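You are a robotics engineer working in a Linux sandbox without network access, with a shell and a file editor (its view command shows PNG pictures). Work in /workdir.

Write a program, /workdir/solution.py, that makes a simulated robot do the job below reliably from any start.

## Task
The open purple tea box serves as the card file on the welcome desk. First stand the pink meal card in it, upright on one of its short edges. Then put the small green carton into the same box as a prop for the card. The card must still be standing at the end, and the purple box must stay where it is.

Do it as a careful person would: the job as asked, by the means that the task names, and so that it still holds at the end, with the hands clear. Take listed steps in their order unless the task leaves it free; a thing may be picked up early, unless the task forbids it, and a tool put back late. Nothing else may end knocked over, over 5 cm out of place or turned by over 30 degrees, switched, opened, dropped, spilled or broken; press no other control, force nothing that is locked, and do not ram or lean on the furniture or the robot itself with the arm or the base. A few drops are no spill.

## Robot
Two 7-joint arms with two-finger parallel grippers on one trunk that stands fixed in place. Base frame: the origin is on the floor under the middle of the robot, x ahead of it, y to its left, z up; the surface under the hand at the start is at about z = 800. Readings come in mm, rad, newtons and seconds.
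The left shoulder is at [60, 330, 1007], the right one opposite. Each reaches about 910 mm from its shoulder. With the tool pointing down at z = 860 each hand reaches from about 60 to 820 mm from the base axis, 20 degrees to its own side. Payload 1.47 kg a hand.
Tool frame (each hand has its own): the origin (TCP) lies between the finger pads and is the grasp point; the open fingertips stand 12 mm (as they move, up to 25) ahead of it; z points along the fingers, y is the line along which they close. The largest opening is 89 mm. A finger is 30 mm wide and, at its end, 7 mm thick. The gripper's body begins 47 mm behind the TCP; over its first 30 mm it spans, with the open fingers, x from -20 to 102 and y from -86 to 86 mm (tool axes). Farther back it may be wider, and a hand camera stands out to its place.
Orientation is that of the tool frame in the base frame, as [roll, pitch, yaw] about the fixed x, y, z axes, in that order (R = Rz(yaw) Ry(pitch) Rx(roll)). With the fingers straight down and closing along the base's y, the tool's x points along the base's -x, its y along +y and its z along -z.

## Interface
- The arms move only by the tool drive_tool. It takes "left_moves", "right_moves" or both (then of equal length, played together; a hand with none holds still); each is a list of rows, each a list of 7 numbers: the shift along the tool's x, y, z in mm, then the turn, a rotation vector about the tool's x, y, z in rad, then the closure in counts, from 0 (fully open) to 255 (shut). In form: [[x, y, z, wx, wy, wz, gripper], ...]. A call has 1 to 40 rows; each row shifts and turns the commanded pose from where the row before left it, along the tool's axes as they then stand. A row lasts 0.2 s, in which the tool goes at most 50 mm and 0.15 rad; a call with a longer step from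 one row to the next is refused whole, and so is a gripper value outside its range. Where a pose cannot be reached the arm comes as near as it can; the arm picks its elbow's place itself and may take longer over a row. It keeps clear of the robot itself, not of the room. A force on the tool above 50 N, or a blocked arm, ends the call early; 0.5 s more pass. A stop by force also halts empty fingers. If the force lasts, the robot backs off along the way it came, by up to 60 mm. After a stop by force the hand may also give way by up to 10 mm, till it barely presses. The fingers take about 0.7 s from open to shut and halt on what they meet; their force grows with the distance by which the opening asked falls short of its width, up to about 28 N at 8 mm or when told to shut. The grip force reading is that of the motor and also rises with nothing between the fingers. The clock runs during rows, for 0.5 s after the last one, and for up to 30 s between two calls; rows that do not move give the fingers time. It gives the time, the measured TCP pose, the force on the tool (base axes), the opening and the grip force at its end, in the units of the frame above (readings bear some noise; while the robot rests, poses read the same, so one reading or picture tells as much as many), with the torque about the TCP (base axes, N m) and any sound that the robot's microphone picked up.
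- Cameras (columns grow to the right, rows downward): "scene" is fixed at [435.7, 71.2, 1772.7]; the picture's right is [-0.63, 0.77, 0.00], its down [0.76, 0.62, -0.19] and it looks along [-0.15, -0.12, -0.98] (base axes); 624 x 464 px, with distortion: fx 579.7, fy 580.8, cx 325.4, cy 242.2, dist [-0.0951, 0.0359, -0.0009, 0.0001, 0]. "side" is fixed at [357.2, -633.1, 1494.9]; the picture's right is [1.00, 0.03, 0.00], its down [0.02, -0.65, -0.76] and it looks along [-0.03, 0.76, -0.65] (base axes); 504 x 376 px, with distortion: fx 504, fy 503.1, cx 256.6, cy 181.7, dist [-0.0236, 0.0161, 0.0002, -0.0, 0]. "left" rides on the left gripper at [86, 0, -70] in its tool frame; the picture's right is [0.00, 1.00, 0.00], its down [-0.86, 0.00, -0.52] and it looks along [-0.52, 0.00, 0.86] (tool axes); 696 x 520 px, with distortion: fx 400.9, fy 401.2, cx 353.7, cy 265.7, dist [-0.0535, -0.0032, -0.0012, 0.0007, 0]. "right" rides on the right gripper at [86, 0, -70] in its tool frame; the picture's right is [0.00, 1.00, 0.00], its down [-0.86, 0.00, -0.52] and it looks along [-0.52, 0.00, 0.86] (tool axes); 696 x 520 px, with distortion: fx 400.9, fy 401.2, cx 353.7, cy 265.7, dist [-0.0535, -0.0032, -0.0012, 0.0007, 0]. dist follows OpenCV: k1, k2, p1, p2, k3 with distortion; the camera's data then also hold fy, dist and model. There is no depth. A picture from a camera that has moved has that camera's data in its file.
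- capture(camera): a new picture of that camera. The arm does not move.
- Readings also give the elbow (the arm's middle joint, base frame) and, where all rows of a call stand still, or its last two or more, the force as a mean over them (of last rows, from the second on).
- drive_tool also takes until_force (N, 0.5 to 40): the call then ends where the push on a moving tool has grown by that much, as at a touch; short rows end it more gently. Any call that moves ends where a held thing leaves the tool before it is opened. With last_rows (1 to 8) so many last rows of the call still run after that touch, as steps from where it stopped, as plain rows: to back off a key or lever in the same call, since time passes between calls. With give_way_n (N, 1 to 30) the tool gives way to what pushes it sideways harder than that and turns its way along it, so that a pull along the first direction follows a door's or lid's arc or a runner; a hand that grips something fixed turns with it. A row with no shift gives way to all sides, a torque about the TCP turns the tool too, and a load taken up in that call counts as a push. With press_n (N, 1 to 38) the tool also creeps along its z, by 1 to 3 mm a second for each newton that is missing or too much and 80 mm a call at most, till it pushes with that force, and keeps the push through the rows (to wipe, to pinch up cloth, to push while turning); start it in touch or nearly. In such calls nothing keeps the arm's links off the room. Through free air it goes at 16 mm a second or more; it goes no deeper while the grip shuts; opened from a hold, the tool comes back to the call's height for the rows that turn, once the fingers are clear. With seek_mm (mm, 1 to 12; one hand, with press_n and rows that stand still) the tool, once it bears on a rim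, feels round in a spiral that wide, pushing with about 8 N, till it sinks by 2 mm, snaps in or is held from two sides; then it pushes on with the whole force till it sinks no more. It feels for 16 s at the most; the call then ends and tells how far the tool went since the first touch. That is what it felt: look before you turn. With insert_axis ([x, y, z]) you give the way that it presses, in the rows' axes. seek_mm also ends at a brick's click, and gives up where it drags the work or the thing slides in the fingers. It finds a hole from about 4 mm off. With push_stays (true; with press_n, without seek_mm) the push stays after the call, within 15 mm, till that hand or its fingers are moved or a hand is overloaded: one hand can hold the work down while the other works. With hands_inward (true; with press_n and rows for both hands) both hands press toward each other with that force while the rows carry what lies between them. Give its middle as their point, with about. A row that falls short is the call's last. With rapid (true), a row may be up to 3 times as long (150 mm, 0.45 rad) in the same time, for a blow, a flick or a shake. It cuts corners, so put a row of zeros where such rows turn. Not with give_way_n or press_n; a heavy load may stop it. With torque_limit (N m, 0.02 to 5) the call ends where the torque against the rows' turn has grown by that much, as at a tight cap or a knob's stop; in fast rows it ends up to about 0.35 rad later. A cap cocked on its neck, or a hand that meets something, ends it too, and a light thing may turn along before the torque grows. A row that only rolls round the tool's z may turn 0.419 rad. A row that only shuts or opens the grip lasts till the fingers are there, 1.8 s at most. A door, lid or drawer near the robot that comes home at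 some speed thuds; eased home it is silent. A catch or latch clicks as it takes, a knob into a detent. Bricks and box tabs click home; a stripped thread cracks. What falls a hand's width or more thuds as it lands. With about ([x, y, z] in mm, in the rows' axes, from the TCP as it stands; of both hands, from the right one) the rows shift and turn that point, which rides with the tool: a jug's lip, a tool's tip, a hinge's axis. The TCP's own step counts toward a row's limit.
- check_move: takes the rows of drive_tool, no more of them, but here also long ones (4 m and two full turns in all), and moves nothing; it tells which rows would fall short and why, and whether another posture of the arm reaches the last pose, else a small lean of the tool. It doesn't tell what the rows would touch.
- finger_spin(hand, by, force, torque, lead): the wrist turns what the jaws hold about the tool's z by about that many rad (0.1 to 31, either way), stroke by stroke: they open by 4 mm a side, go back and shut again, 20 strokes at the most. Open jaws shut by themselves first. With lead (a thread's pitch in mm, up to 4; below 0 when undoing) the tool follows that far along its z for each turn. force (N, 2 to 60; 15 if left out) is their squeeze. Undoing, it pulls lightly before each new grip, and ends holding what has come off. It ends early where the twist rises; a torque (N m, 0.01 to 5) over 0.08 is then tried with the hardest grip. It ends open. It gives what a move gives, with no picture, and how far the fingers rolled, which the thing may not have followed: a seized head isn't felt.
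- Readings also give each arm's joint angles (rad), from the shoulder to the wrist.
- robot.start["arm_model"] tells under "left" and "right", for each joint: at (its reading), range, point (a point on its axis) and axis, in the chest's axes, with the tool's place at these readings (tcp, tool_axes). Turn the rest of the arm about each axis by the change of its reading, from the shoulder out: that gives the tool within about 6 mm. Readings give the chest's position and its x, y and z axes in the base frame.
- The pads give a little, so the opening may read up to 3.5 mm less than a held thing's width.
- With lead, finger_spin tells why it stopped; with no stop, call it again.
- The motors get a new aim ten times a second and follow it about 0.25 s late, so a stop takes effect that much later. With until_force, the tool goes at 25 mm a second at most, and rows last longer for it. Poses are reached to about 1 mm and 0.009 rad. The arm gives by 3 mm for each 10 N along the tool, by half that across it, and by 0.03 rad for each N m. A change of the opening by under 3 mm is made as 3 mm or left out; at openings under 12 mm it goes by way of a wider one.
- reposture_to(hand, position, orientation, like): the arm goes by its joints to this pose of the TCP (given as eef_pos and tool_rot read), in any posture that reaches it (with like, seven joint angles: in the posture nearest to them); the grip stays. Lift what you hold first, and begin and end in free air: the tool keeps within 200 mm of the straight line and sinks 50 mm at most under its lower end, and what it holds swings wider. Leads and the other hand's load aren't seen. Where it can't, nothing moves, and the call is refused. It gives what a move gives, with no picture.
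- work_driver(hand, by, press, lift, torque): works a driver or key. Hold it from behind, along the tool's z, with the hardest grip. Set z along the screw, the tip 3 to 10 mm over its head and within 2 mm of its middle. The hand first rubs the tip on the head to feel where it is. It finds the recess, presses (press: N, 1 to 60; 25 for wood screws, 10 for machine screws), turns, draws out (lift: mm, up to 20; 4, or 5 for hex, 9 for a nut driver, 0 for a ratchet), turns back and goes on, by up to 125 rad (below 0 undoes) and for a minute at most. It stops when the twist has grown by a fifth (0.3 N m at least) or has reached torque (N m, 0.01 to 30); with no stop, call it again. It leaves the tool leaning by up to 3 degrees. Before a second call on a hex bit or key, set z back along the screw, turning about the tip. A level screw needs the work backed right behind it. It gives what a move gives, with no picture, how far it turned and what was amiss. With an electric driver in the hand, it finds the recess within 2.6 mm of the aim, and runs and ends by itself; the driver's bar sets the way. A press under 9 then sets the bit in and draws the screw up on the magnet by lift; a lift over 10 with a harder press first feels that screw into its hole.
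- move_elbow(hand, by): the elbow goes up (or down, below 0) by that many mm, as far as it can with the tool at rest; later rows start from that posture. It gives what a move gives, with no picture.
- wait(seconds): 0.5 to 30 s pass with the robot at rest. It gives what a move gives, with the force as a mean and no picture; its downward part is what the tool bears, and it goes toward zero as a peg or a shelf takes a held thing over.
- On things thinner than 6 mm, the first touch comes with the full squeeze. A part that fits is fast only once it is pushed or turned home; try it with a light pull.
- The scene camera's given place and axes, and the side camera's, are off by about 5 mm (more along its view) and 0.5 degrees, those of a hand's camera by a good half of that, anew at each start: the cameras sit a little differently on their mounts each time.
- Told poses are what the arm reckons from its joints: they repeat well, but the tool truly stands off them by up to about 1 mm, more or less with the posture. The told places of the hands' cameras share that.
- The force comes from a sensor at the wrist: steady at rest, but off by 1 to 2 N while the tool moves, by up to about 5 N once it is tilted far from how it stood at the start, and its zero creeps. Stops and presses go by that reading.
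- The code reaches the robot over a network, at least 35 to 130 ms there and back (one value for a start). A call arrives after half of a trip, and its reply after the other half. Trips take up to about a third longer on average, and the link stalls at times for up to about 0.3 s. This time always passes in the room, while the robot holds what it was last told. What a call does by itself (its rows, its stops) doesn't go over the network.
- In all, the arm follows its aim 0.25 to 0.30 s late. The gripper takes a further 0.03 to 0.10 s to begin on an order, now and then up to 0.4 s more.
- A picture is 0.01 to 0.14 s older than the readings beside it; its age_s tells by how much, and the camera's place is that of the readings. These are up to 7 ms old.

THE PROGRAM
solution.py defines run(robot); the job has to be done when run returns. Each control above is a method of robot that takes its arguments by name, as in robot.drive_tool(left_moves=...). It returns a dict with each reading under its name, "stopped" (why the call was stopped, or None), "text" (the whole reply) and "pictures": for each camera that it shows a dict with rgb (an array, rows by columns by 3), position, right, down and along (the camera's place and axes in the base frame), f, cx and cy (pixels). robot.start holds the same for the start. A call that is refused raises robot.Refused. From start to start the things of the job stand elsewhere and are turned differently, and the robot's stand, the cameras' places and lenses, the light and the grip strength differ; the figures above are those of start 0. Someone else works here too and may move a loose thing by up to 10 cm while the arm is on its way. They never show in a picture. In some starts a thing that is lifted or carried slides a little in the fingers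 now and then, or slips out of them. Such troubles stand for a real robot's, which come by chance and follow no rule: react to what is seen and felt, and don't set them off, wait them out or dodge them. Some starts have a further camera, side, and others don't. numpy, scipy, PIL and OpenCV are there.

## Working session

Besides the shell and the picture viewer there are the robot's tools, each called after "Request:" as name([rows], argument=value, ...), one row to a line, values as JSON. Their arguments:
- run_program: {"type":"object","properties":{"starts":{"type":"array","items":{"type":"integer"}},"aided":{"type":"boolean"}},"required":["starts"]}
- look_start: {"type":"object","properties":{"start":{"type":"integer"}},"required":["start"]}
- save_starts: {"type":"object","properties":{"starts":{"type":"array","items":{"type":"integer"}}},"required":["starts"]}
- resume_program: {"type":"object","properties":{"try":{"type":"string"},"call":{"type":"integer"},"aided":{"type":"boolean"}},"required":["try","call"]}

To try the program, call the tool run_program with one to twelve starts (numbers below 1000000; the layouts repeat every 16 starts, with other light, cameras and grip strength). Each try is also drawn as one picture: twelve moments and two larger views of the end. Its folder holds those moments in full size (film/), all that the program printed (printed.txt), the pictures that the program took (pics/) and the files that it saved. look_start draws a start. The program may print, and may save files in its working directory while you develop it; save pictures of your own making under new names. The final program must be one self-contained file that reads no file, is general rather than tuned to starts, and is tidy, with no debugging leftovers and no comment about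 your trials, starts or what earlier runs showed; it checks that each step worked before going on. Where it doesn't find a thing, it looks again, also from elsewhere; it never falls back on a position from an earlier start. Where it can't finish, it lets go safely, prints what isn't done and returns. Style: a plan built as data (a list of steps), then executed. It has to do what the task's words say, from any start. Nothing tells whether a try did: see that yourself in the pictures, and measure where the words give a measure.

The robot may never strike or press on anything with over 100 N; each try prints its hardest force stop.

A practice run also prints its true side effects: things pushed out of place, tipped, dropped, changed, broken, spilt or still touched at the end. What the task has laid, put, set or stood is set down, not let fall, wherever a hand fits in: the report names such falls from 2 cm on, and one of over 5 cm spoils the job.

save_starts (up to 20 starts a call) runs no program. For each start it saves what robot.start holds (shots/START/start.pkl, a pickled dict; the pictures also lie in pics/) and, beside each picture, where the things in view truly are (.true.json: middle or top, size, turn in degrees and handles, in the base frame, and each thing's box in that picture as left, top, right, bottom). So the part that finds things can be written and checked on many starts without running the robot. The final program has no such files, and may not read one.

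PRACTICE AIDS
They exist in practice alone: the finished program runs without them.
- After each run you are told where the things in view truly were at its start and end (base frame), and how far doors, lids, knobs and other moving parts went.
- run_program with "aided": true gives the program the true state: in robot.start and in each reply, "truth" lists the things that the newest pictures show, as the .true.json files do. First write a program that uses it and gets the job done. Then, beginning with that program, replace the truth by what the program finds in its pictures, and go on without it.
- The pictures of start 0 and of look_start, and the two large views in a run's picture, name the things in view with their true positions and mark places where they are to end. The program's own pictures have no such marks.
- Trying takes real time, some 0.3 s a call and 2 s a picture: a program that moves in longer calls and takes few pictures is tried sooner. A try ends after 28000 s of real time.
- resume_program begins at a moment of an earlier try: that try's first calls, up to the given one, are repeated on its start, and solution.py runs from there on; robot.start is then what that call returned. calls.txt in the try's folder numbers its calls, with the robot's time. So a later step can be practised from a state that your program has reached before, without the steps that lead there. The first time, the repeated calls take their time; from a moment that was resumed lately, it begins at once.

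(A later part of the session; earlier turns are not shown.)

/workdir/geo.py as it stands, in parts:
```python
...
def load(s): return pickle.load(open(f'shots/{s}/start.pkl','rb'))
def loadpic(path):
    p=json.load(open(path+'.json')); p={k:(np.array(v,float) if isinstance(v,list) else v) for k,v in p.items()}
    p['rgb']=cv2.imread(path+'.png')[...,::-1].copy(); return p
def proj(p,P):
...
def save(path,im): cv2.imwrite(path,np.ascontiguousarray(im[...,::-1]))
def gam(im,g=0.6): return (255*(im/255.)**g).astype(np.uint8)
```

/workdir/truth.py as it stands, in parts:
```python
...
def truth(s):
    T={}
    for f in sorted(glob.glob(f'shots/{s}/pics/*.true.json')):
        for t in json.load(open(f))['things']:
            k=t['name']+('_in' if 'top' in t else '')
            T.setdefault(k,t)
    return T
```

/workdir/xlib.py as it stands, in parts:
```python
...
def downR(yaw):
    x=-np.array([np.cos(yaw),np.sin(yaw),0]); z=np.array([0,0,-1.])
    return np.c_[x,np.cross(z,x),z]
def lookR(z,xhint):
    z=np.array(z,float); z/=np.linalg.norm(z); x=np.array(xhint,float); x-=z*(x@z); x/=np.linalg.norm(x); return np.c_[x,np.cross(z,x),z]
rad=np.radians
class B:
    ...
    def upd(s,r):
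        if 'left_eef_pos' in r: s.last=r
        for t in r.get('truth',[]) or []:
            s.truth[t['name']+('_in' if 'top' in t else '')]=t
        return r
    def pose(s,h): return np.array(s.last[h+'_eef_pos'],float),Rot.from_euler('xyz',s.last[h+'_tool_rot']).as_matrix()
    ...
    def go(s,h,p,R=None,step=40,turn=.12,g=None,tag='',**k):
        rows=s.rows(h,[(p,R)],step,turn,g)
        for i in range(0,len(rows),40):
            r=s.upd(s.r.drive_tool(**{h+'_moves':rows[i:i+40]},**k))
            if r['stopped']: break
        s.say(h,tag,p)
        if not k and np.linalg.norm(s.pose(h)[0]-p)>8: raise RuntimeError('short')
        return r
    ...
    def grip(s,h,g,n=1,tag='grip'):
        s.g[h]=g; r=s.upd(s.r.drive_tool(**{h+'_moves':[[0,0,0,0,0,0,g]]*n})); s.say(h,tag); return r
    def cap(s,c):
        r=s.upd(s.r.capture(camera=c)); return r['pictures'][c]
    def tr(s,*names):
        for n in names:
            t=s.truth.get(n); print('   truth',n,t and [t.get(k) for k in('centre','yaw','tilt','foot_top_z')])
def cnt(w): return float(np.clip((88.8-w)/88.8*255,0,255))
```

```bash
cd /workdir; cat > e8.py <<'E'
def run(robot):
    b=B(robot); h='left'; b.g[h]=255
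    import io,contextlib
    def quiet(*a,**k):
        with contextlib.redirect_stdout(io.StringIO()): return b.go(*a,**k)
    def box(n='tea box'):
        b.cap(h); t=b.truth[n]; y=rad(t['yaw']); u=np.array([np.cos(y),np.sin(y),0]); return np.array([*t['centre'][:2],0]),y,u,np.array([-u[1],u[0],0])
    Z=np.array([0,0,1.])
    p,R=b.pose(h); L=p[2]-803
    C,y,u,v=box()
    quiet(h,C+Z*(p[2]+3),step=3)
    th=rad(7); R=lookR(-Z*np.cos(th)-v*np.sin(th),-u); foot=C+u*17+v*17+Z*803
    quiet(h,foot+Z*3-R[:,2]*L,R,step=3,turn=.02)
    quiet(h,foot-Z*4-R[:,2]*L,step=1,until_force=1.5,tag='floor')
    b.grip(h,cnt(20),2)
    quiet(h,b.pose(h)[0]-R[:,2]*60,step=10); box(); b.tr('meal card','tea box')
    quiet(h,C+Z*1050,downR(y)); quiet(h,[380,250,1100],downR(0),g=0)
    h='right'
    quiet(h,[400,-200,1050],downR(0))
    K,ky,ku,kv=box('stock cube box')
    G=K-ku*29
    quiet(h,G+Z*960,downR(ky),g=cnt(44)); b.cap(h)
    quiet(h,G+Z*(872-12+25.4),step=5); b.cap(h)
    for w in (27,24,21):
        b.grip(h,cnt(w),3)
    b.cap(h); b.tr('stock cube box')
    b.go(h,G+Z*990,step=15); box(); b.tr('stock cube box')
    b.upd(robot.wait(seconds=2)); print(b.last['right_mean force'],b.last['right_wrist_torque'])
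    T=C-u*39+v*1
    b.go(h,T+Z*990,downR(y)); box(); b.tr('stock cube box','meal card')
    b.go(h,T+Z*(869.5+25.4),step=4,until_force=2); box(); b.tr('stock cube box','meal card','tea box')
    b.grip(h,cnt(29),2); box(); b.tr('stock cube box','meal card','tea box')
    b.go(h,T+Z*1000,step=8); box(); b.tr('stock cube box','meal card','tea box')
    b.upd(robot.wait(seconds=30)); box(); b.tr('stock cube box','meal card','tea box')
E
cat xlib.py e8.py > solution.py
```

```text
(no output)
```

Request:
resume_program(try="009_start0", call=40, aided=true)

```text
start 0: the program ran to its end; ended at 136 s after 32 calls; force stops 0; side effects: none; picture: runs/012_start0/film.png
truly, at the start (base frame, mm): meal card middle [316.0, 28.0, 801.0], turned -72.0 degrees; tea box top [531.0, 0.0, 803.0], turned 35.0 degrees; stock cube box middle [459.0, -173.0, 836.0], turned -44.0 degrees; tea box middle [531.0, 0.0, 839.0], turned 35.0 degrees; rubber stamp middle [492.0, 180.0, 839.0], turned -90.0 degrees; ticket tray middle [312.0, -380.0, 810.0], turned -90.0 degrees; coin middle [370.0, 350.0, 805.0], turned 90.0 degrees; guest counter count button middle [690.0, -178.0, 863.0], slid to -0.0 (shut 0.0, open 4.0); guest counter reset button middle [690.0, -136.0, 863.0], slid to -0.0 (shut 0.0, open 4.0); sanitiser pump middle [714.0, 40.0, 964.0], slid to -0.0 (shut 0.0, open 13.0); coin middle [370.0, 400.0, 805.0], turned 90.0 degrees; coin dish middle [370.0, 400.0, 804.0], turned -90.0 degrees; meal ticket printer print button middle [628.0, -405.0, 888.0], slid to -0.0 (shut 0.0, open 4.0)
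truly, at the end (base frame, mm): meal card middle [527.0, 28.0, 866.0], turned -55.0 degrees; tea box top [528.0, -1.0, 803.0], turned 35.0 degrees; stock cube box middle [518.0, -7.0, 839.0], turned 35.0 degrees; tea box middle [528.0, -1.0, 839.0], turned 35.0 degrees; sanitiser pump middle [714.0, 40.0, 964.0], slid to -0.0 (shut 0.0, open 13.0); guest counter reset button middle [690.0, -136.0, 863.0], slid to -0.0 (shut 0.0, open 4.0); rubber stamp middle [492.0, 180.0, 839.0], turned -90.0 degrees; sanitiser bottle middle [730.0, 40.0, 869.0], turned -90.0 degrees; guest counter count button middle [690.0, -178.0, 863.0], slid to -0.0 (shut 0.0, open 4.0); coin middle [370.0, 350.0, 805.0], turned 90.0 degrees; coin middle [370.0, 400.0, 805.0], turned 90.0 degrees; coin dish middle [370.0, 400.0, 804.0], turned -90.0 degrees; coin middle [370.0, 450.0, 805.0], turned 90.0 degrees; meal ticket printer print button middle [628.0, -405.0, 888.0], slid to -0.0 (shut 0.0, open 4.0); meal ticket printer lid middle [716.0, -380.0, 892.0], turned to -0.0 degrees (shut 0.0, open 100.0); ticket roll middle [710.0, 340.0, 829.0], turned 90.0 degrees
truly, parts that move: guest counter count button slides from 0 (shut) to 4 (open) mm: -0 at the start, -0 to -0 on the way, -0 at the end; guest counter reset button slides from 0 (shut) to 4 (open) mm: -0 at the start, -0 to -0 on the way, -0 at the end; sanitiser pump slides from 0 (shut) to 13 (open) mm: -0 at the start, -0 to -0 on the way, -0 at the end; meal ticket printer print button slides from 0 (shut) to 4 (open) mm: -0 at the start, -0 to -0 on the way, -0 at the end; meal ticket printer lid turns from 0 (shut) to 100 (open) degrees: -0 at the start, -0 to -0 on the way, -0 at the end
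grip left t 66.3 pos [526.1, 36.5, 927.3]  F [-0.3, -0.1, 0.1] w 20.0 gf 0.0 
   truth meal card [[529.0, 30.0, 866.0], -55.0, 97, [803.0, 929.0]]
   truth tea box [[531.0, 0.0, 839.0], 35.0, 0, [800.0, 878.0]]
grip right t 82.7 pos [437.6, -152.2, 885.2]  F [0.0, -0.3, -0.3] w 26.6 gf 0.1 
grip right t 84.0 pos [437.7, -152.2, 885.2]  F [0.1, -0.1, -0.5] w 24.1 gf 0.4 
grip right t 85.5 pos [437.7, -152.2, 885.3]  F [0.2, -0.3, -0.2] w 23.7 gf 6.8 
   truth stock cube box [[459.0, -173.0, 836.0], -44.0, 0, [800.0, 872.0]]
 right t 87.7 pos [437.6, -152.7, 990.0] err [-0.54  0.15  0.  ] F [0.2, -0.5, -1.2] w 23.7 gf 7.1 
   truth stock cube box [[459.0, -174.0, 941.0], -44.0, 0, [905.0, 977.0]]
[0.29, -0.58, -1.06] [0.06, 0.06, 0.01]
 right t 93.7 pos [499.2, -21.4, 991.3] err [0.72 0.15 1.3 ] F [-0.2, -0.2, -1.3] w 23.7 gf 6.4 
   truth stock cube box [[523.0, -4.0, 941.0], 35.0, 0, [905.0, 978.0]]
   truth meal card [[529.0, 30.0, 866.0], -55.0, 97, [803.0, 929.0]]
 right t 99.5 pos [499.0, -22.0, 893.0] err [ 0.52 -0.45 -1.9 ] F [0.3, -0.2, -0.6] w 23.7 gf 6.4 
   truth stock cube box [[523.0, -4.0, 843.0], 35.0, 0, [807.0, 880.0]]
   truth meal card [[529.0, 30.0, 866.0], -55.0, 97, [803.0, 929.0]]
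   truth tea box [[531.0, 0.0, 839.0], 35.0, 0, [800.0, 878.0]]
grip right t 101.1 pos [498.9, -22.1, 892.8]  F [0.4, -0.4, 0.2] w 28.9 gf 0.0 
   truth stock cube box [[520.0, -5.0, 839.0], 35.0, 0, [803.0, 875.0]]
   truth meal card [[529.0, 30.0, 866.0], -55.0, 97, [803.0, 929.0]]
   truth tea box [[530.0, 1.0, 839.0], 35.0, 0, [800.0, 878.0]]
 right t 104.7 pos [498.0, -20.6, 1001.3] err [-0.48  0.95  1.3 ] F [0.2, -0.3, 0.1] w 29.2 gf 0.0 
   truth stock cube box [[518.0, -7.0, 839.0], 35.0, 0, [803.0, 875.0]]
   truth meal card [[527.0, 28.0, 866.0], -55.0, 97, [803.0, 929.0]]
   truth tea box [[528.0, -1.0, 839.0], 35.0, 0, [800.0, 878.0]]
   truth stock cube box [[518.0, -7.0, 839.0], 35.0, 0, [803.0, 875.0]]
   truth meal card [[527.0, 28.0, 866.0], -55.0, 97, [803.0, 929.0]]
   truth tea box [[528.0, -1.0, 839.0], 35.0, 0, [800.0, 878.0]]
```

```bash
cd /workdir; ls; ls runs; ls runs/012_start0/pics/*.png | xargs -n1 basename | tr '\n' ' '; python3 -c "
from geo import *
import glob
f=[x[:-4] for x in sorted(glob.glob('runs/012_start0/pics/*_right.png'))][-9:]
print(f)
a=[cv2.resize(gam(loadpic(n)['rgb'],.75),(500,374),interpolation=cv2.INTER_AREA) for n in [f[0],f[1],f[3],f[5],f[6],f[8]]]
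save('/tmp/o3.png',np.vstack([np.hstack(a[:3]),np.hstack(a[3:])]))
"
```

```text
e1.py
e2.py
e3.py
e4.py
e5.py
e6.py
e7.py
e8.py
geo.py
kin.py
pics
runs
shots
solution.py
start0
t1.py
t2.py
truth.py
xlib.py
002_start0
003_start0
004_start0
005_start0
006_start0
007_start0
008_start0
009_start0
010_start0
011_start0
012_start0
051_left.png 058_left.png 063_right.png 065_right.png 068_right.png 072_right.png 075_right.png 079_right.png 082_right.png 084_right.png 086_right.png 090_right.png ['runs/012_start0/pics/065_right', 'runs/012_start0/pics/068_right', 'runs/012_start0/pics/072_right', 'runs/012_start0/pics/075_right', 'runs/012_start0/pics/079_right', 'runs/012_start0/pics/082_right', 'runs/012_start0/pics/084_right', 'runs/012_start0/pics/086_right', 'runs/012_start0/pics/090_right']
```

View /tmp/o3.png

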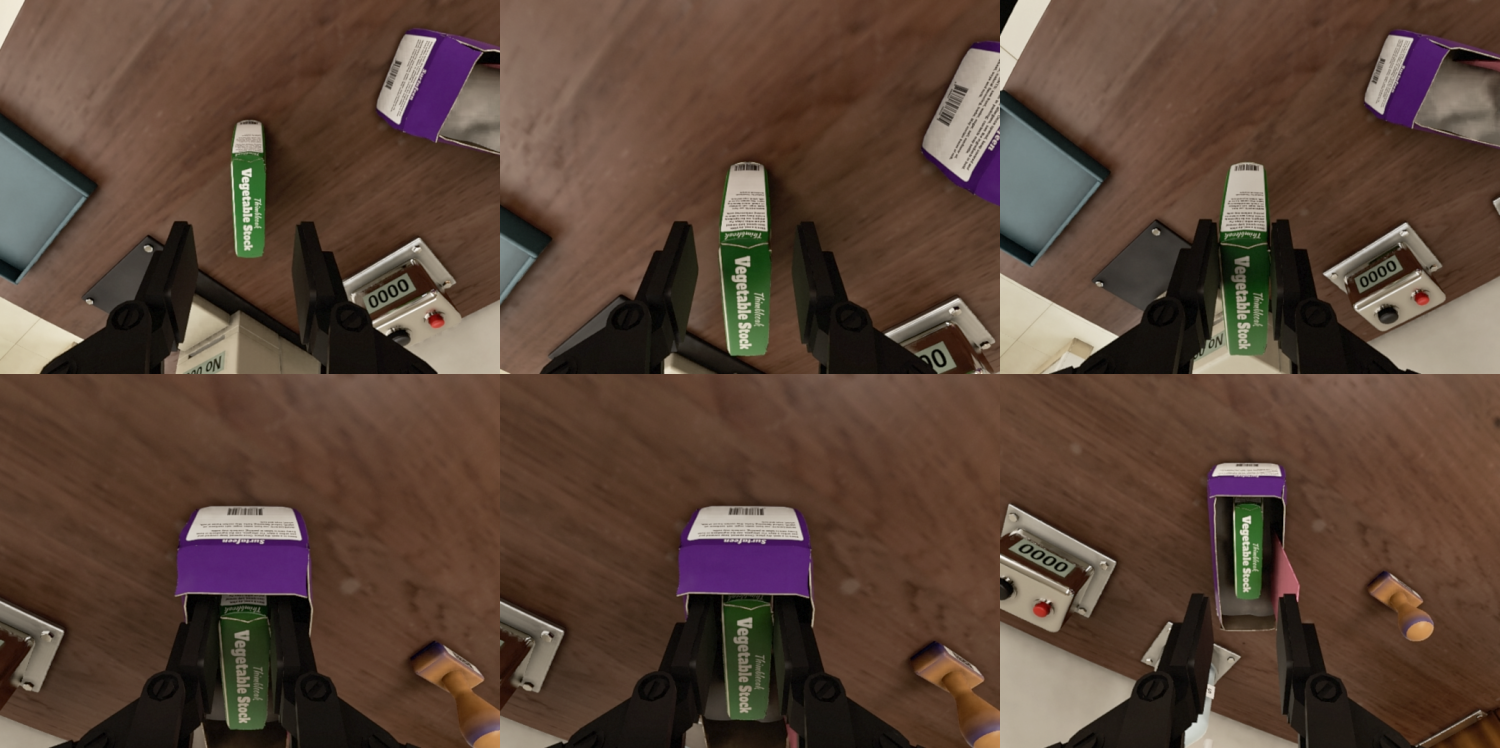

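```bash
mkdir -p /workdir/src; cd /workdir/src; cat > a_head.py <<'E'
"""Stands the meal card in the tea box and puts the green carton beside it as a prop.

Lengths are in mm, angles in rad, forces in N. Poses are 4 x 4 matrices in the base frame.
"""
import itertools

import cv2
import numpy as np
from scipy.optimize import least_squares, minimize
from scipy.spatial.transform import Rotation

X, Y, Z = np.eye(3)
DEGREE = np.pi / 180

MAX_OPENING = 88.8
TRAVEL_HEIGHT = 240.0  # of the TCP over the desk


class Trouble(Exception):
    """A step did not work out; it may be tried again."""


# ---------------------------------------------------------------- geometry

def pose(position=(0, 0, 0), axes=np.eye(3)):
    matrix = np.eye(4)
    matrix[:3, :3], matrix[:3, 3] = axes, position
    return matrix


def shift(x=0.0, y=0.0, z=0.0):
    return pose((x, y, z))


def turn(axis, angle):
    return pose(axes=Rotation.from_rotvec(axis * angle).as_matrix())


def nudge(six):
    return pose(six[:3], Rotation.from_rotvec(six[3:]).as_matrix())


def inverse(matrix):
    return pose(-matrix[:3, :3].T @ matrix[:3, 3], matrix[:3, :3].T)


def apply(matrix, points):
    return np.asarray(points, float) @ matrix[:3, :3].T + matrix[:3, 3]


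def rotation_between(a, b):
    """The rotation vector, in base axes, that takes pose a's axes to pose b's."""
    return Rotation.from_matrix(b[:3, :3] @ a[:3, :3].T).as_rotvec()


def apart(a, b):
    """Distance and angle between two poses."""
    return np.linalg.norm(a[:3, 3] - b[:3, 3]), np.linalg.norm(rotation_between(a, b))


def heading(matrix):
    return np.arctan2(matrix[1, 0], matrix[0, 0])


def wrap(angle, period=2 * np.pi):
    return (angle + period / 2) % period - period / 2


def level(position, yaw):
    return pose(position) @ turn(Z, yaw)


def pointing_down(position, yaw):
    """A tool pose with the fingers down; the hand's camera looks toward yaw."""
    return level(position, yaw) @ turn(Y, np.pi)


def between(a, b, step, swing, long_way=False):
    """The poses that lead from a to b in even steps of at most step and swing."""
    rotation = rotation_between(a, b)
    if long_way:
        rotation *= 1 - 2 * np.pi / np.linalg.norm(rotation)
    way = b[:3, 3] - a[:3, 3]
    count = int(np.ceil(max(np.linalg.norm(way) / step, np.linalg.norm(rotation) / swing, 1)))
    return [pose(a[:3, 3] + way * part, Rotation.from_rotvec(rotation * part).as_matrix() @ a[:3, :3])
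            for part in np.arange(1, count + 1) / count]


def lattice(xs, ys, zs):
    return np.array(list(itertools.product(xs, ys, zs)), float)


def corners(size):
    return lattice(*[(-side / 2, side / 2) for side in size])

E
cat > c_hand.py <<'E'

# ---------------------------------------------------------------- moving

class Link:
    """Calls the robot and keeps its newest readings."""

    def __init__(self, robot):
        self.robot, self.readings = robot, robot.start

    def call(self, control, **arguments):
        try:
            reply = getattr(self.robot, control)(**arguments)
        except self.robot.Refused as refusal:
            raise Trouble(f"{control} was refused: {refusal}") from None
        if "left_eef_pos" in reply:
            self.readings = reply
        return reply


class Hand:
    """One arm with its gripper and camera."""

    def __init__(self, link, name):
        self.link, self.name = link, name
        self.side = 1 if name == "left" else -1
        start = link.robot.start
        model = start["arm_model"][name]
        chest = pose(start["chest position"], np.array(start["chest axes"]).T)
        self.model_joints, self.joint_range = np.array(model["at"]), np.array(model["range"])
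        self.joint_axes = np.array(model["axis"]) @ chest[:3, :3].T
        self.joint_axes /= np.linalg.norm(self.joint_axes, axis=1, keepdims=True)
        self.joint_points = apply(chest, model["point"])
        self.model_tool = chest @ pose(model["tcp"], np.array(model["tool_axes"]).T)
        self.asked_opening = MAX_OPENING
        self.camera_error = np.eye(4)

    def reading(self, name):
        return np.array(self.link.readings[f"{self.name}_{name}"], float)

    @property
    def pose(self):
        return pose(self.reading("eef_pos"), Rotation.from_euler("xyz", self.reading("tool_rot")).as_matrix())

    @property
    def width(self):
        return float(self.reading("width"))

    def forward(self, joints):
        """The tool's pose and each joint's point and axis at these joint angles."""
        turns = Rotation.from_rotvec(self.joint_axes * (joints - self.model_joints)[:, None]).as_matrix()
        chain, points, axes = np.eye(4), [], []
        for point, axis, rotation in zip(self.joint_points, self.joint_axes, turns):
            points.append(chain[:3, :3] @ point + chain[:3, 3])
            axes.append(chain[:3, :3] @ axis)
            chain = chain @ pose(point - rotation @ point, rotation)
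        return chain @ self.model_tool, np.array(points), np.array(axes)

    def rehearse(self, path, joints=None):
        """Follows a path in thought, by the least joint motion, as the arm does.

        Gives the last joint angles and the ease of the path in rad: the least room to a
        joint's limit, lowered where the elbow sinks under the shoulder or a pose is missed.
        """
        joints = self.reading("joint angles") if joints is None else joints
        ease = []
        for goal in path:
            for _ in range(12):
                tool, points, axes = self.forward(joints)
                miss = np.r_[(goal[:3, 3] - tool[:3, 3]) / 300, rotation_between(tool, goal)]
                if np.linalg.norm(miss) < 3e-3:
                    break
                jacobian = np.vstack([np.cross(axes, tool[:3, 3] - points).T / 300, axes.T])
                change = jacobian.T @ np.linalg.solve(jacobian @ jacobian.T + 1e-3 * np.eye(6), miss)
                joints = joints + change * min(1, 0.3 / np.abs(change).max())
            else:
                return joints, -9.0
            room = np.minimum(joints - self.joint_range[:, 0], self.joint_range[:, 1] - joints).min()
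            ease.append(min(room, (points[3, 2] - points[1, 2] - 40) / 200))
        return joints, min(ease[min(2, len(ease) - 1):])

    def route(self, goal, start=None, joints=None, step=40.0):
        """The path to a goal, turning the way round that suits the joints, with its end joints and ease."""
        start = self.pose if start is None else start
        ways = (False, True) if apart(start, goal)[1] > 1.2 else (False,)
        paths = [between(start, goal, step, 0.13, long_way) for long_way in ways]
        options = [(path, *self.rehearse(path, joints)) for path in paths]
        return max(options, key=lambda option: min(option[2], 0.3))

    def rows(self, path, opening=None):
        closure = 255 * (1 - (self.asked_opening if opening is None else opening) / MAX_OPENING)
        steps = [inverse(a) @ b for a, b in zip([self.pose, *path], path)]
        return [[*map(float, step[:3, 3]), *map(float, rotation_between(np.eye(4), step)),
                 float(np.clip(closure, 0, 255))] for step in steps]

    def reaches(self, path, opening=None):
        """Asks the robot whether it can follow a path without meeting itself."""
        thinned = path[::-int(np.ceil(len(path) / 40))][::-1]
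        reply = self.link.call("check_move", **{f"{self.name}_moves": self.rows(thinned, opening)})
        return "fall short" not in reply["text"]

    def drive(self, path, **options):
        """Plays a path; gives the reason why it was stopped, or None."""
        rows = self.rows(path)
        for first in range(0, len(rows), 40):
            reply = self.link.call("drive_tool", **{f"{self.name}_moves": rows[first:first + 40]}, **options)
            if reply["stopped"]:
                return reply["stopped"]
        return None

    def move(self, goal, step=40.0, exact=False):
        """Moves through free air and makes sure that the hand arrives."""
        path, _, ease = self.route(goal, step=step)
        if ease < 0 or not self.reaches(path):
            raise Trouble(f"the {self.name} hand cannot get to {goal[:3, 3].round()}")
        stopped = self.drive(path)
        distance, angle = apart(self.pose, goal)
        if stopped or distance > 8 or angle > 0.06:
            raise Trouble(f"the {self.name} hand did not arrive: {stopped or 'it fell short'}")
        for _ in range(2 if exact else 0):
            distance, angle = apart(self.pose, goal)
            if distance + 100 * angle > 1.0:
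                self.drive([goal])

    def feel(self, goal, force, step=3.0):
        """Moves gently toward a goal; tells whether something was touched on the way."""
        stopped = self.drive(between(self.pose, goal, step, 0.02), until_force=force)
        if stopped and "as much as was asked" not in stopped:
            raise Trouble(f"the {self.name} hand was stopped: {stopped}")
        return bool(stopped)

    def grip(self, opening):
        self.asked_opening = opening
        self.drive([self.pose] * 2)

    def rise(self, height, step=25.0):
        lift = height - self.pose[2, 3]
        if lift > 5:
            self.move(shift(z=lift) @ self.pose, step)

E
cat > d1.py <<'E'
def run(robot):
    import json
    link=Link(robot); L,R=Hand(link,'left'),Hand(link,'right')
    T={t['name']:t for t in robot.start['truth'] if 'centre' in t}
    log=[]
    def shot(h,tag):
        r=link.call('capture',camera=h.name); p=r['pictures'][h.name]
        log.append(dict(tag=tag,hand=h.name,pos=list(map(float,p['position'])),truth={t['name']:t for t in r['truth'] if 'centre' in t}))
    def park(h):
        h.rise(1040); h.move(pointing_down((330,360*h.side,1120),h.side*50*DEGREE))
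    def go(h,p,yaw,tag):
        try:
            h.move(pointing_down(p,yaw)); shot(h,tag); print(tag,h.name,np.round(h.reading('joint angles'),2),h.reading('elbow'))
        except Trouble as e: print(tag,'TROUBLE',e)
    park(R); shot(R,'park')
    for h in (L,R):
        c=T['meal card']['centre']
        for yaw,z in ((10,1010),(95,950),(180,980)):
            go(h,(c[0],c[1],z),h.side*yaw*DEGREE,'card')
        h.rise(1040)
        for n in ('tea box','stock cube box'):
            c=T[n]['centre']; y=wrap(T[n]['yaw']*DEGREE-h.side*65*DEGREE,np.pi)+h.side*65*DEGREE
            u=np.array([np.cos(y),np.sin(y),0]); v=np.cross(Z,u); c=np.array([c[0],c[1],1040.])
            if n=='tea box':
                go(h,c+u*17,y,'box'); go(h,c+u*30+v*70,y,'box'); go(h,c,y+h.side*np.pi/2,'box')
            elif h is R:
                go(h,c,y+h.side*.8,'carton'); go(h,c-u*29,y,'carton'); go(h,c-u*29-Z*110,y,'carton'); h.rise(1040)
        park(h); shot(h,'park')
    link.call('capture',camera='scene')
    json.dump(log,open('log.json','w'))
E
cat a_head.py c_hand.py d1.py > ../solution.py
```

```text
(no output)
```

Request:
run_program(starts=[0,1,3,6,8,10], aided=true)

```text
start 0: the program ran to its end; ended at 60 s after 61 calls; force stops 0; side effects: none; picture: runs/013_start0/film.png
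truly, at the start (base frame, mm): meal card middle [316.0, 28.0, 801.0], turned -72.0 degrees; tea box top [531.0, 0.0, 803.0], turned 35.0 degrees; stock cube box middle [459.0, -173.0, 836.0], turned -44.0 degrees; tea box middle [531.0, 0.0, 839.0], turned 35.0 degrees; rubber stamp middle [492.0, 180.0, 839.0], turned -90.0 degrees; ticket tray middle [312.0, -380.0, 810.0], turned -90.0 degrees; coin middle [370.0, 350.0, 805.0], turned 90.0 degrees; guest counter count button middle [690.0, -178.0, 863.0], slid to -0.0 (shut 0.0, open 4.0); guest counter reset button middle [690.0, -136.0, 863.0], slid to -0.0 (shut 0.0, open 4.0); sanitiser pump middle [714.0, 40.0, 964.0], slid to -0.0 (shut 0.0, open 13.0); coin middle [370.0, 400.0, 805.0], turned 90.0 degrees; coin dish middle [370.0, 400.0, 804.0], turned -90.0 degrees; meal ticket printer print button middle [628.0, -405.0, 888.0], slid to -0.0 (shut 0.0, open 4.0)
truly, at the end (base frame, mm): meal card middle [316.0, 28.0, 801.0], turned -72.0 degrees; tea box top [531.0, 0.0, 803.0], turned 35.0 degrees; stock cube box middle [459.0, -173.0, 836.0], turned -44.0 degrees; tea box middle [531.0, 0.0, 839.0], turned 35.0 degrees; coin middle [370.0, 350.0, 805.0], turned 90.0 degrees; ticket tray middle [312.0, -380.0, 810.0], turned -90.0 degrees; coin middle [370.0, 400.0, 805.0], turned 90.0 degrees; coin dish middle [370.0, 400.0, 804.0], turned -90.0 degrees; coin middle [370.0, 450.0, 805.0], turned 90.0 degrees; rubber stamp middle [492.0, 180.0, 839.0], turned -90.0 degrees; meal ticket printer print button middle [628.0, -405.0, 888.0], slid to -0.0 (shut 0.0, open 4.0); meal ticket printer lid middle [716.0, -380.0, 892.0], turned to -0.0 degrees (shut 0.0, open 100.0)
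truly, parts that move: guest counter count button slides from 0 (shut) to 4 (open) mm: -0 at the start, -0 to -0 on the way, -0 at the end; guest counter reset button slides from 0 (shut) to 4 (open) mm: -0 at the start, -0 to -0 on the way, -0 at the end; sanitiser pump slides from 0 (shut) to 13 (open) mm: -0 at the start, -0 to -0 on the way, -0 at the end; meal ticket printer print button slides from 0 (shut) to 4 (open) mm: -0 at the start, -0 to -0 on the way, -0 at the end; meal ticket printer lid turns from 0 (shut) to 100 (open) degrees: -0 at the start, -0 to -0 on the way, -0 at the end; top welcome desk drawer slides from 0 (shut) to 468 (open) mm: 0 at the start, 0 to 0 on the way, 0 at the end
card left [ 0.99 -0.27 -0.1   2.2  -0.03  1.22 -2.07] [  48.9  356.9 1303. ]
card left [ 0.8  -0.22  0.06  2.33  0.02  1.04 -0.63] [  47.9  337.9 1304.1]
card left [ 0.67 -0.26  0.18  2.27  0.05  1.12  0.83] [  33.1  339.1 1303.1]
box left [ 0.5   0.38  0.11  1.34 -0.04  1.43 -1.92] [ 194.1  250.  1259.9]
box left [ 0.43  0.14  0.09  1.66 -0.02  1.34 -2.01] [ 143.1  287.1 1288.9]
box left [ 0.66  0.35 -0.07  1.38  0.02  1.41 -0.36] [ 180.1  241.  1265. ]
card right [ 1.09 -0.13 -0.14  2.05 -0.02  1.22 -2.  ] [  73.  -319.9 1304. ]
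card right [ 0.99 -0.08 -0.04  2.18  0.    1.04 -0.54] [  78.1 -306.1 1303. ]
card right [ 0.9  -0.11  0.05  2.12  0.    1.12  0.95] [  71.1 -311.9 1303.9]
box right [ 0.77  0.29 -0.19  1.47  0.05  1.4  -0.04] [ 162.  -244.9 1273.1]
box right [ 0.68  0.25 -0.23  1.53  0.06  1.36 -0.16] [ 161.9 -263.  1279. ]
box right [ 0.86  0.36 -0.32  1.38  0.11  1.42  1.51] [ 170.  -226.9 1264.1]
carton right [ 0.79 -0.18 -0.38  2.01 -0.07  1.3  -1.14] [  69.8 -348.2 1304. ]
carton right [ 0.87 -0.22 -0.39  2.05 -0.08  1.3  -1.86] [  63.1 -357.1 1302.9]
carton right [ 0.84 -0.14 -0.4   2.29 -0.06  0.98 -1.89] [  79.8 -337.9 1304. ]

start 1: the program ran to its end; ended at 54 s after 55 calls; force stops 0; side effects: none; picture: runs/013_start1/film.png
truly, at the start (base frame, mm): meal card middle [336.0, 91.0, 801.0], turned -178.0 degrees; tea box top [595.0, 54.0, 803.0], turned 179.0 degrees; stock cube box middle [385.0, -20.0, 836.0], turned 110.0 degrees; tea box middle [595.0, 54.0, 839.0], turned 179.0 degrees; coin middle [370.0, 350.0, 805.0], turned 90.0 degrees; rubber stamp middle [530.0, 314.0, 839.0], turned -90.0 degrees; coin middle [370.0, 400.0, 805.0], turned 90.0 degrees; coin dish middle [370.0, 400.0, 804.0], turned -90.0 degrees; coin middle [370.0, 450.0, 805.0], turned 90.0 degrees; ticket tray middle [350.0, -246.0, 810.0], turned -90.0 degrees; sanitiser pump middle [714.0, 40.0, 964.0], slid to -0.0 (shut 0.0, open 13.0); guest counter reset button middle [690.0, -136.0, 863.0], slid to -0.0 (shut 0.0, open 4.0); guest counter count button middle [690.0, -178.0, 863.0], slid to -0.0 (shut 0.0, open 4.0); ticket roll middle [710.0, 340.0, 829.0], turned 90.0 degrees
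truly, at the end (base frame, mm): meal card middle [336.0, 91.0, 801.0], turned -178.0 degrees; tea box top [595.0, 54.0, 803.0], turned 179.0 degrees; stock cube box middle [385.0, -20.0, 836.0], turned 110.0 degrees; tea box middle [595.0, 54.0, 839.0], turned 179.0 degrees; coin middle [370.0, 350.0, 805.0], turned 90.0 degrees; coin middle [370.0, 400.0, 805.0], turned 90.0 degrees; coin dish middle [370.0, 400.0, 804.0], turned -90.0 degrees; coin middle [370.0, 450.0, 805.0], turned 90.0 degrees; ticket tray middle [350.0, -246.0, 810.0], turned -90.0 degrees; rubber stamp middle [530.0, 314.0, 839.0], turned -90.0 degrees; meal ticket printer print button middle [628.0, -405.0, 888.0], slid to -0.0 (shut 0.0, open 4.0); meal ticket printer lid middle [716.0, -380.0, 892.0], turned to -0.0 degrees (shut 0.0, open 100.0)
truly, parts that move: sanitiser pump slides from 0 (shut) to 13 (open) mm: -0 at the start, -0 to -0 on the way, -0 at the end; guest counter reset button slides from 0 (shut) to 4 (open) mm: -0 at the start, -0 to -0 on the way, -0 at the end; guest counter count button slides from 0 (shut) to 4 (open) mm: -0 at the start, -0 to -0 on the way, -0 at the end; meal ticket printer print button slides from 0 (shut) to 4 (open) mm: -0 at the start, -0 to -0 on the way, -0 at the end; meal ticket printer lid turns from 0 (shut) to 100 (open) degrees: -0 at the start, -0 to -0 on the way, -0 at the end; top welcome desk drawer slides from 0 (shut) to 468 (open) mm: 0 at the start, 0 to 0 on the way, 0 at the end
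card left [ 1.38 -0.46 -0.56  2.28 -0.25  1.26 -2.03] [  71.1  422.9 1288.9]
card left [ 1.1  -0.36 -0.36  2.43 -0.14  1.05 -0.64] [  51.   389.9 1298.1]
card left [ 0.87 -0.36 -0.14  2.36 -0.06  1.14  0.76] [  29.8  378.  1299. ]
box left [ 0.63  0.55 -0.26  1.1   0.13  1.51 -2.76] [ 226.   225.9 1231. ]
box left [ 0.53  0.47 -0.27  1.22  0.12  1.46 -2.88] [ 220.1  251.  1245. ]
box left [ 0.82  0.51 -0.51  1.2   0.24  1.49 -1.24] [ 204.   214.  1239.8]
card right [ 0.82  0.09  0.17  1.8  -0.02  1.25 -1.96] [ 107.2 -265.9 1293.9]
card right [ 0.87  0.13  0.13  1.94 -0.02  1.07 -0.48] [ 112.  -258.1 1290.9]
card right [ 0.91  0.1   0.08  1.88 -0.01  1.16  0.99] [ 107.  -262.9 1293.2]
box TROUBLE the right hand cannot get to [ 612.   54. 1040.]
box TROUBLE the right hand cannot get to [ 626.  123. 1040.]
box right [ 0.6   0.87  0.08  0.55 -0.06  1.73 -0.92] [ 270.  -181.9 1157.1]
carton right [ 0.64 -0.11  0.12  1.95  0.01  1.29 -0.36] [  73.1 -313.1 1304.1]
carton right [ 0.69 -0.06  0.13  1.89  0.    1.31 -1.1 ] [  82.9 -302.  1301.9]
carton right [ 0.68  0.01  0.14  2.14 -0.    0.99 -1.1 ] [  99.  -289.  1298.8]

start 3: the program ran to its end; ended at 53 s after 61 calls; force stops 0; side effects: none; picture: runs/013_start3/film.png
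truly, at the start (base frame, mm): meal card middle [376.0, 58.0, 801.0], turned 26.0 degrees; tea box top [562.0, 28.0, 803.0], turned -94.0 degrees; stock cube box middle [494.0, -159.0, 836.0], turned 36.0 degrees; tea box middle [562.0, 28.0, 839.0], turned -94.0 degrees; rubber stamp middle [580.0, 251.0, 839.0], turned -90.0 degrees; ticket tray middle [400.0, -309.0, 810.0], turned -90.0 degrees; sanitiser pump middle [764.0, 140.0, 964.0], slid to -0.0 (shut 0.0, open 13.0); meal ticket printer print button middle [678.0, -305.0, 888.0], slid to -0.0 (shut 0.0, open 4.0); coin middle [420.0, 450.0, 805.0], turned 90.0 degrees
truly, at the end (base frame, mm): meal card middle [376.0, 58.0, 801.0], turned 26.0 degrees; tea box top [562.0, 28.0, 803.0], turned -94.0 degrees; stock cube box middle [494.0, -159.0, 836.0], turned 36.0 degrees; tea box middle [562.0, 28.0, 839.0], turned -94.0 degrees; ticket tray middle [400.0, -309.0, 810.0], turned -90.0 degrees; coin middle [420.0, 450.0, 805.0], turned 90.0 degrees; coin middle [420.0, 500.0, 805.0], turned 90.0 degrees; coin dish middle [420.0, 500.0, 804.0], turned -90.0 degrees; coin middle [420.0, 550.0, 805.0], turned 90.0 degrees; rubber stamp middle [580.0, 251.0, 839.0], turned -90.0 degrees; meal ticket printer print button middle [678.0, -305.0, 888.0], slid to -0.0 (shut 0.0, open 4.0)
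truly, parts that move: sanitiser pump slides from 0 (shut) to 13 (open) mm: -0 at the start, -0 to -0 on the way, -0 at the end; meal ticket printer print button slides from 0 (shut) to 4 (open) mm: -0 at the start, -0 to -0 on the way, -0 at the end; guest counter reset button slides from 0 (shut) to 4 (open) mm: -0 at the start, -0 to -0 on the way, -0 at the end; guest counter count button slides from 0 (shut) to 4 (open) mm: -0 at the start, -0 to -0 on the way, -0 at the end; top welcome desk drawer slides from 0 (shut) to 468 (open) mm: 0 at the start, 0 to 0 on the way, 0 at the end; meal ticket printer lid turns from 0 (shut) to 100 (open) degrees: -0 at the start, -0 to -0 on the way, -0 at the end
card left [ 1.12 -0.22 -0.38  2.13 -0.08  1.22 -2.18] [  71.2  350.9 1303.9]
card left [ 0.95 -0.16 -0.23  2.26 -0.04  1.04 -0.74] [  73.   333.  1304.1]
card left [ 0.87 -0.19 -0.15  2.2  -0.03  1.12  0.74] [  63.   337.9 1304.7]
box left [ 0.7   0.38 -0.23  1.36  0.08  1.43 -1.18] [ 187.1  239.9 1260.9]
box left [ 0.75  0.1  -0.21  1.71  0.02  1.32 -1.1 ] [ 127.   283.3 1292.9]
box left [ 0.82  0.41 -0.38  1.32  0.15  1.44  0.39] [ 184.9  223.9 1255.9]
card right [ 0.98  0.09 -0.09  1.81  0.01  1.25 -2.08] [ 107.1 -268.9 1293.9]
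card right [ 0.99  0.12 -0.11  1.95  0.02  1.08 -0.61] [ 112.1 -261.  1292.1]
card right [ 1.02  0.09 -0.14  1.9   0.02  1.15  0.87] [ 106.8 -268.  1294. ]
box right [ 0.65  0.48 -0.08  1.19  0.04  1.48 -0.92] [ 206.2 -224.  1243.2]
box right [ 0.55  0.8  -0.08  0.66  0.06  1.68 -1.  ] [ 273. -205. 1173.]
box right [ 0.84  0.55 -0.35  1.1   0.18  1.52  0.59] [ 204.9 -197.1 1230.1]
carton right [ 0.82 -0.05 -0.43  1.89 -0.02  1.3   0.57] [  98.2 -322.  1302. ]
carton right [ 0.79  0.06 -0.41  1.77  0.02  1.32 -0.26] [ 120.8 -297.9 1296.9]
carton right [ 0.76  0.13 -0.39  2.01  0.06  1.02 -0.28] [ 135.  -286.  1291.8]

start 6: the program ran to its end; ended at 53 s after 58 calls; force stops 0; side effects: none; picture: runs/013_start6/film.png
truly, at the start (base frame, mm): meal card middle [392.0, 227.0, 801.0], turned 174.0 degrees; tea box top [526.0, 120.0, 803.0], turned -98.0 degrees; stock cube box middle [446.0, -45.0, 836.0], turned -83.0 degrees; tea box middle [526.0, 120.0, 839.0], turned -98.0 degrees; rubber stamp middle [580.0, 241.0, 839.0], turned -90.0 degrees; coin middle [420.0, 450.0, 805.0], turned 90.0 degrees
truly, at the end (base frame, mm): meal card middle [392.0, 227.0, 801.0], turned 174.0 degrees; tea box top [526.0, 120.0, 803.0], turned -98.0 degrees; stock cube box middle [446.0, -45.0, 836.0], turned -83.0 degrees; tea box middle [526.0, 120.0, 839.0], turned -98.0 degrees; ticket tray middle [400.0, -319.0, 810.0], turned -90.0 degrees; coin middle [420.0, 450.0, 805.0], turned 90.0 degrees; coin middle [420.0, 500.0, 805.0], turned 90.0 degrees; coin dish middle [420.0, 500.0, 804.0], turned -90.0 degrees; coin middle [420.0, 550.0, 805.0], turned 90.0 degrees; rubber stamp middle [580.0, 241.0, 839.0], turned -90.0 degrees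; meal ticket printer print button middle [678.0, -305.0, 888.0], slid to -0.0 (shut 0.0, open 4.0)
truly, parts that move: meal ticket printer print button slides from 0 (shut) to 4 (open) mm: -0 at the start, -0 to -0 on the way, -0 at the end; sanitiser pump slides from 0 (shut) to 13 (open) mm: -0 at the start, -0 to -0 on the way, -0 at the end; top welcome desk drawer slides from 0 (shut) to 468 (open) mm: 0 at the start, 0 to 0 on the way, 0 at the end; guest counter reset button slides from 0 (shut) to 4 (open) mm: -0 at the start, -0 to -0 on the way, -0 at the end; guest counter count button slides from 0 (shut) to 4 (open) mm: -0 at the start, -0 to -0 on the way, -0 at the end; meal ticket printer lid turns from 0 (shut) to 100 (open) degrees: -0 at the start, -0 to -0 on the way, -0 at the end
card left [ 1.08 -0.56 -0.63  2.33 -0.33  1.31 -2.36] [  30.1  450.1 1278. ]
card left [ 0.76 -0.44 -0.42  2.48 -0.2   1.07 -1.02] [  15.   402.  1291.9]
card left [ 0.5  -0.44 -0.18  2.42 -0.09  1.15  0.38] [  -3.2  375.  1294.1]
box left [ 0.64  0.1  -0.26  1.72  0.03  1.34 -1.34] [ 132.1  292.9 1293.3]
box left [ 0.65 -0.15 -0.23  1.99 -0.04  1.3  -1.28] [  72.2  336.1 1304. ]
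box left [ 0.6   0.11 -0.19  1.7   0.02  1.33  0.27] [ 135.   291.1 1292.1]
card right [ 0.86  0.7   0.32  0.96 -0.21  1.51 -1.84] [ 193.9 -147.  1199.9]
card right [ 0.97  0.67  0.1   1.15 -0.06  1.33 -0.42] [ 181.  -144.1 1205. ]
card right [ 1.1   0.67 -0.12  1.07  0.08  1.41  1.  ] [ 166.  -134.2 1205. ]
box right [ 0.71  0.63  0.08  0.96 -0.04  1.56 -0.66] [ 219.9 -188.2 1214. ]
box TROUBLE the right hand cannot get to [ 591.   81. 1040.]
box right [ 0.86  0.73 -0.2   0.78  0.13  1.63  0.86] [ 221.1 -159.9 1191. ]
carton right [ 0.77  0.   -0.13  1.83  0.    1.31 -0.27] [ 103.  -297.8 1300.1]
carton right [ 0.77  0.06 -0.08  1.76  0.    1.32 -1.  ] [ 112.9 -284.9 1296.1]
carton right [ 0.75  0.12 -0.07  2.01  0.01  1.01 -1.02] [ 125.9 -274.1 1291.9]

start 8: the program ran to its end; ended at 58 s after 61 calls; force stops 0; side effects: none; picture: runs/013_start8/film.png
truly, at the start (base frame, mm): meal card middle [287.0, 40.0, 801.0], turned 98.0 degrees; tea box top [429.0, 12.0, 803.0], turned -22.0 degrees; stock cube box middle [319.0, -116.0, 836.0], turned 33.0 degrees; tea box middle [429.0, 12.0, 839.0], turned -22.0 degrees; ticket tray middle [350.0, -283.0, 810.0], turned -90.0 degrees; rubber stamp middle [530.0, 277.0, 839.0], turned -90.0 degrees; sanitiser pump middle [714.0, 90.0, 964.0], slid to -0.0 (shut 0.0, open 13.0); guest counter count button middle [690.0, -128.0, 863.0], slid to -0.0 (shut 0.0, open 4.0); guest counter reset button middle [690.0, -86.0, 863.0], slid to -0.0 (shut 0.0, open 4.0); coin middle [370.0, 400.0, 805.0], turned 90.0 degrees
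truly, at the end (base frame, mm): meal card middle [287.0, 40.0, 801.0], turned 98.0 degrees; tea box top [429.0, 12.0, 803.0], turned -22.0 degrees; stock cube box middle [319.0, -116.0, 836.0], turned 33.0 degrees; tea box middle [429.0, 12.0, 839.0], turned -22.0 degrees; coin middle [370.0, 400.0, 805.0], turned 90.0 degrees; ticket tray middle [350.0, -283.0, 810.0], turned -90.0 degrees; coin middle [370.0, 450.0, 805.0], turned 90.0 degrees; coin dish middle [370.0, 450.0, 804.0], turned -90.0 degrees; coin middle [370.0, 500.0, 805.0], turned 90.0 degrees; rubber stamp middle [530.0, 277.0, 839.0], turned -90.0 degrees; meal ticket printer print button middle [628.0, -355.0, 888.0], slid to -0.0 (shut 0.0, open 4.0); meal ticket printer lid middle [716.0, -330.0, 892.0], turned to -0.0 degrees (shut 0.0, open 100.0)
truly, parts that move: sanitiser pump slides from 0 (shut) to 13 (open) mm: -0 at the start, -0 to -0 on the way, -0 at the end; guest counter count button slides from 0 (shut) to 4 (open) mm: -0 at the start, -0 to -0 on the way, -0 at the end; guest counter reset button slides from 0 (shut) to 4 (open) mm: -0 at the start, -0 to -0 on the way, -0 at the end; meal ticket printer lid turns from 0 (shut) to 100 (open) degrees: -0 at the start, -0 to -0 on the way, -0 at the end; meal ticket printer print button slides from 0 (shut) to 4 (open) mm: -0 at the start, -0 to -0 on the way, -0 at the end; top welcome desk drawer slides from 0 (shut) to 468 (open) mm: 0 at the start, 0 to 0 on the way, 0 at the end
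card left [ 0.88 -0.36  0.03  2.28  0.01  1.23 -2.07] [  23.9  371.  1299.9]
card left [ 0.65 -0.33  0.24  2.42  0.09  1.04 -0.66] [  15.2  348.6 1300.9]
card left [ 0.41 -0.4   0.45  2.36  0.18  1.15  0.76] [ -13.9  336.9 1294.9]
box left [ 0.55  0.09  0.16  1.72 -0.01  1.34 -2.82] [ 123.   281.9 1294.2]
box left [ 0.46  0.06  0.1   1.76 -0.    1.32 -2.96] [ 121.   293.8 1295.9]
box left [ 0.56  0.02  0.16  1.81 -0.01  1.31 -1.24] [ 105.9  292.  1299. ]
card right [ 1.09 -0.14 -0.06  2.07 -0.01  1.21 -1.93] [  67.  -323.  1303.9]
card right [ 0.97 -0.1   0.04  2.2   0.01  1.04 -0.48] [  70.7 -309.  1304. ]
card right [ 0.87 -0.13  0.15  2.14  0.02  1.13  1.01] [  64.1 -314.2 1304.1]
box right [ 0.71  0.11  0.    1.7   0.    1.34 -2.05] [ 123.  -275.  1292.9]
box right [ 0.74  0.36  0.03  1.36 -0.01  1.42 -2.  ] [ 173.1 -225.9 1262.1]
box right [ 0.81  0.07 -0.07  1.75  0.01  1.31 -0.44] [ 113. -280. 1296.]
carton right [ 0.7  -0.48 -0.01  2.28 -0.01  1.35  0.92] [  -8.  -388.1 1291. ]
carton right [ 0.87 -0.39 -0.16  2.21 -0.06  1.32  0.16] [  24.9 -384.9 1296.8]
carton right [ 0.85 -0.31 -0.16  2.47 -0.06  0.98  0.15] [  40.  -366.  1302.1]

start 10: the program ran to its end; ended at 53 s after 58 calls; force stops 0; side effects: none; picture: runs/013_start10/film.png
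truly, at the start (base frame, mm): meal card middle [353.0, -3.0, 801.0], turned -134.0 degrees; stock cube box middle [441.0, -191.0, 836.0], turned -75.0 degrees; tea box middle [533.0, -140.0, 839.0], turned -82.0 degrees; rubber stamp middle [580.0, 97.0, 839.0], turned -90.0 degrees; ticket tray middle [400.0, -463.0, 810.0], turned -90.0 degrees; sanitiser pump middle [764.0, 40.0, 964.0], slid to -0.0 (shut 0.0, open 13.0); coin middle [420.0, 350.0, 805.0], turned 90.0 degrees
truly, at the end (base frame, mm): meal card middle [353.0, -3.0, 801.0], turned -134.0 degrees; tea box top [533.0, -140.0, 803.0], turned -82.0 degrees; stock cube box middle [441.0, -191.0, 836.0], turned -75.0 degrees; tea box middle [533.0, -140.0, 839.0], turned -82.0 degrees; coin middle [420.0, 350.0, 805.0], turned 90.0 degrees; coin middle [420.0, 400.0, 805.0], turned 90.0 degrees; coin dish middle [420.0, 400.0, 804.0], turned -90.0 degrees; ticket tray middle [400.0, -463.0, 810.0], turned -90.0 degrees; coin middle [420.0, 450.0, 805.0], turned 90.0 degrees; meal ticket printer print button middle [678.0, -405.0, 888.0], slid to -0.0 (shut 0.0, open 4.0)
truly, parts that move: sanitiser pump slides from 0 (shut) to 13 (open) mm: -0 at the start, -0 to -0 on the way, -0 at the end; meal ticket printer print button slides from 0 (shut) to 4 (open) mm: -0 at the start, -0 to -0 on the way, -0 at the end; guest counter reset button slides from 0 (shut) to 4 (open) mm: -0 at the start, -0 to -0 on the way, -0 at the end; guest counter count button slides from 0 (shut) to 4 (open) mm: -0 at the start, -0 to -0 on the way, -0 at the end; top welcome desk drawer slides from 0 (shut) to 468 (open) mm: 0 at the start, 0 to 0 on the way, 0 at the end; meal ticket printer lid turns from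 0 (shut) to 100 (open) degrees: -0 at the start, -0 to -0 on the way, -0 at the end
card left [ 0.82 -0.11  0.03  2.04  0.    1.21 -2.12] [  72.2  315.1 1304.1]
card left [ 0.74 -0.06  0.1   2.16  0.    1.05 -0.64] [  82.   303.1 1303.1]
card left [ 0.67 -0.1   0.18  2.11  0.02  1.12  0.84] [  72.   309.  1304.1]
box left [ 0.69  0.8   0.2   0.68 -0.14  1.68 -0.62] [ 243.  165. 1175.]
box left [ 0.68  0.46  0.23  1.23 -0.1   1.46 -0.52] [ 188.9  210.  1247. ]
box TROUBLE the left hand cannot get to [ 533. -140. 1040.]
card right [ 1.16 -0.13 -0.31  2.05 -0.04  1.22 -2.09] [  79.1 -326.1 1304. ]
card right [ 1.05 -0.08 -0.2   2.18 -0.02  1.04 -0.62] [  82.8 -311.  1303. ]
card right [ 0.94 -0.1  -0.1   2.12 -0.01  1.12  0.85] [  77.1 -316.  1304. ]
box right [ 0.79  0.1  -0.47  1.72  0.05  1.33 -1.4 ] [ 131.  -291.7 1294.1]
box right [ 0.72  0.38 -0.53  1.4   0.18  1.42 -1.52] [ 190.  -251.9 1263.1]
box right [ 0.97  0.12 -0.62  1.72  0.07  1.32  0.19] [ 129.  -284.1 1293.1]
carton right [ 1.09 -0.32 -0.65  2.09 -0.2   1.32 -0.52] [  64.1 -392.  1298.1]
carton right [ 1.26 -0.32 -0.73  2.07 -0.22  1.33 -1.22] [  76.3 -394.  1296.8]
carton right [ 1.23 -0.22 -0.78  2.32 -0.18  0.99 -1.26] [  86.1 -368.  1301. ]
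```

```bash
cd /workdir; cat > data.py <<'E'
from geo import *
import glob,os
def dataset(run):
    log=json.load(open(f'{run}/log.json'))
    files=[f[:-4] for f in sorted(glob.glob(f'{run}/pics/*.png')) if not os.path.basename(f).startswith('000') and ('left' in f or 'right' in f)]
    assert len(files)==len(log),(len(files),len(log))
    for l,f in zip(log,files):
        l['pic']=loadpic(f); l['file']=f
    return log
E
python3 -c "
from data import *
rows=[]
for s in (0,1,3,6,8,10):
    D=[l for l in dataset(f'runs/013_start{s}') if l['tag']=='box'][:2]
    col=[]
    for l in D:
        c=proj(l['pic'],np.array(l['truth']['tea box']['centre'])+[0,0,25]).astype(int)
        im=cv2.copyMakeBorder(l['pic']['rgb'],200,200,200,200,0)[c[1]+200-150:c[1]+200+150,c[0]+200-110:c[0]+200+110]
        col.append(im)
    rows.append(np.vstack(col))
save('/tmp/o4.png',cv2.resize(np.hstack(rows),None,fx=1.25,fy=1.25,interpolation=cv2.INTER_CUBIC))
"
```

```text
(no output)
```

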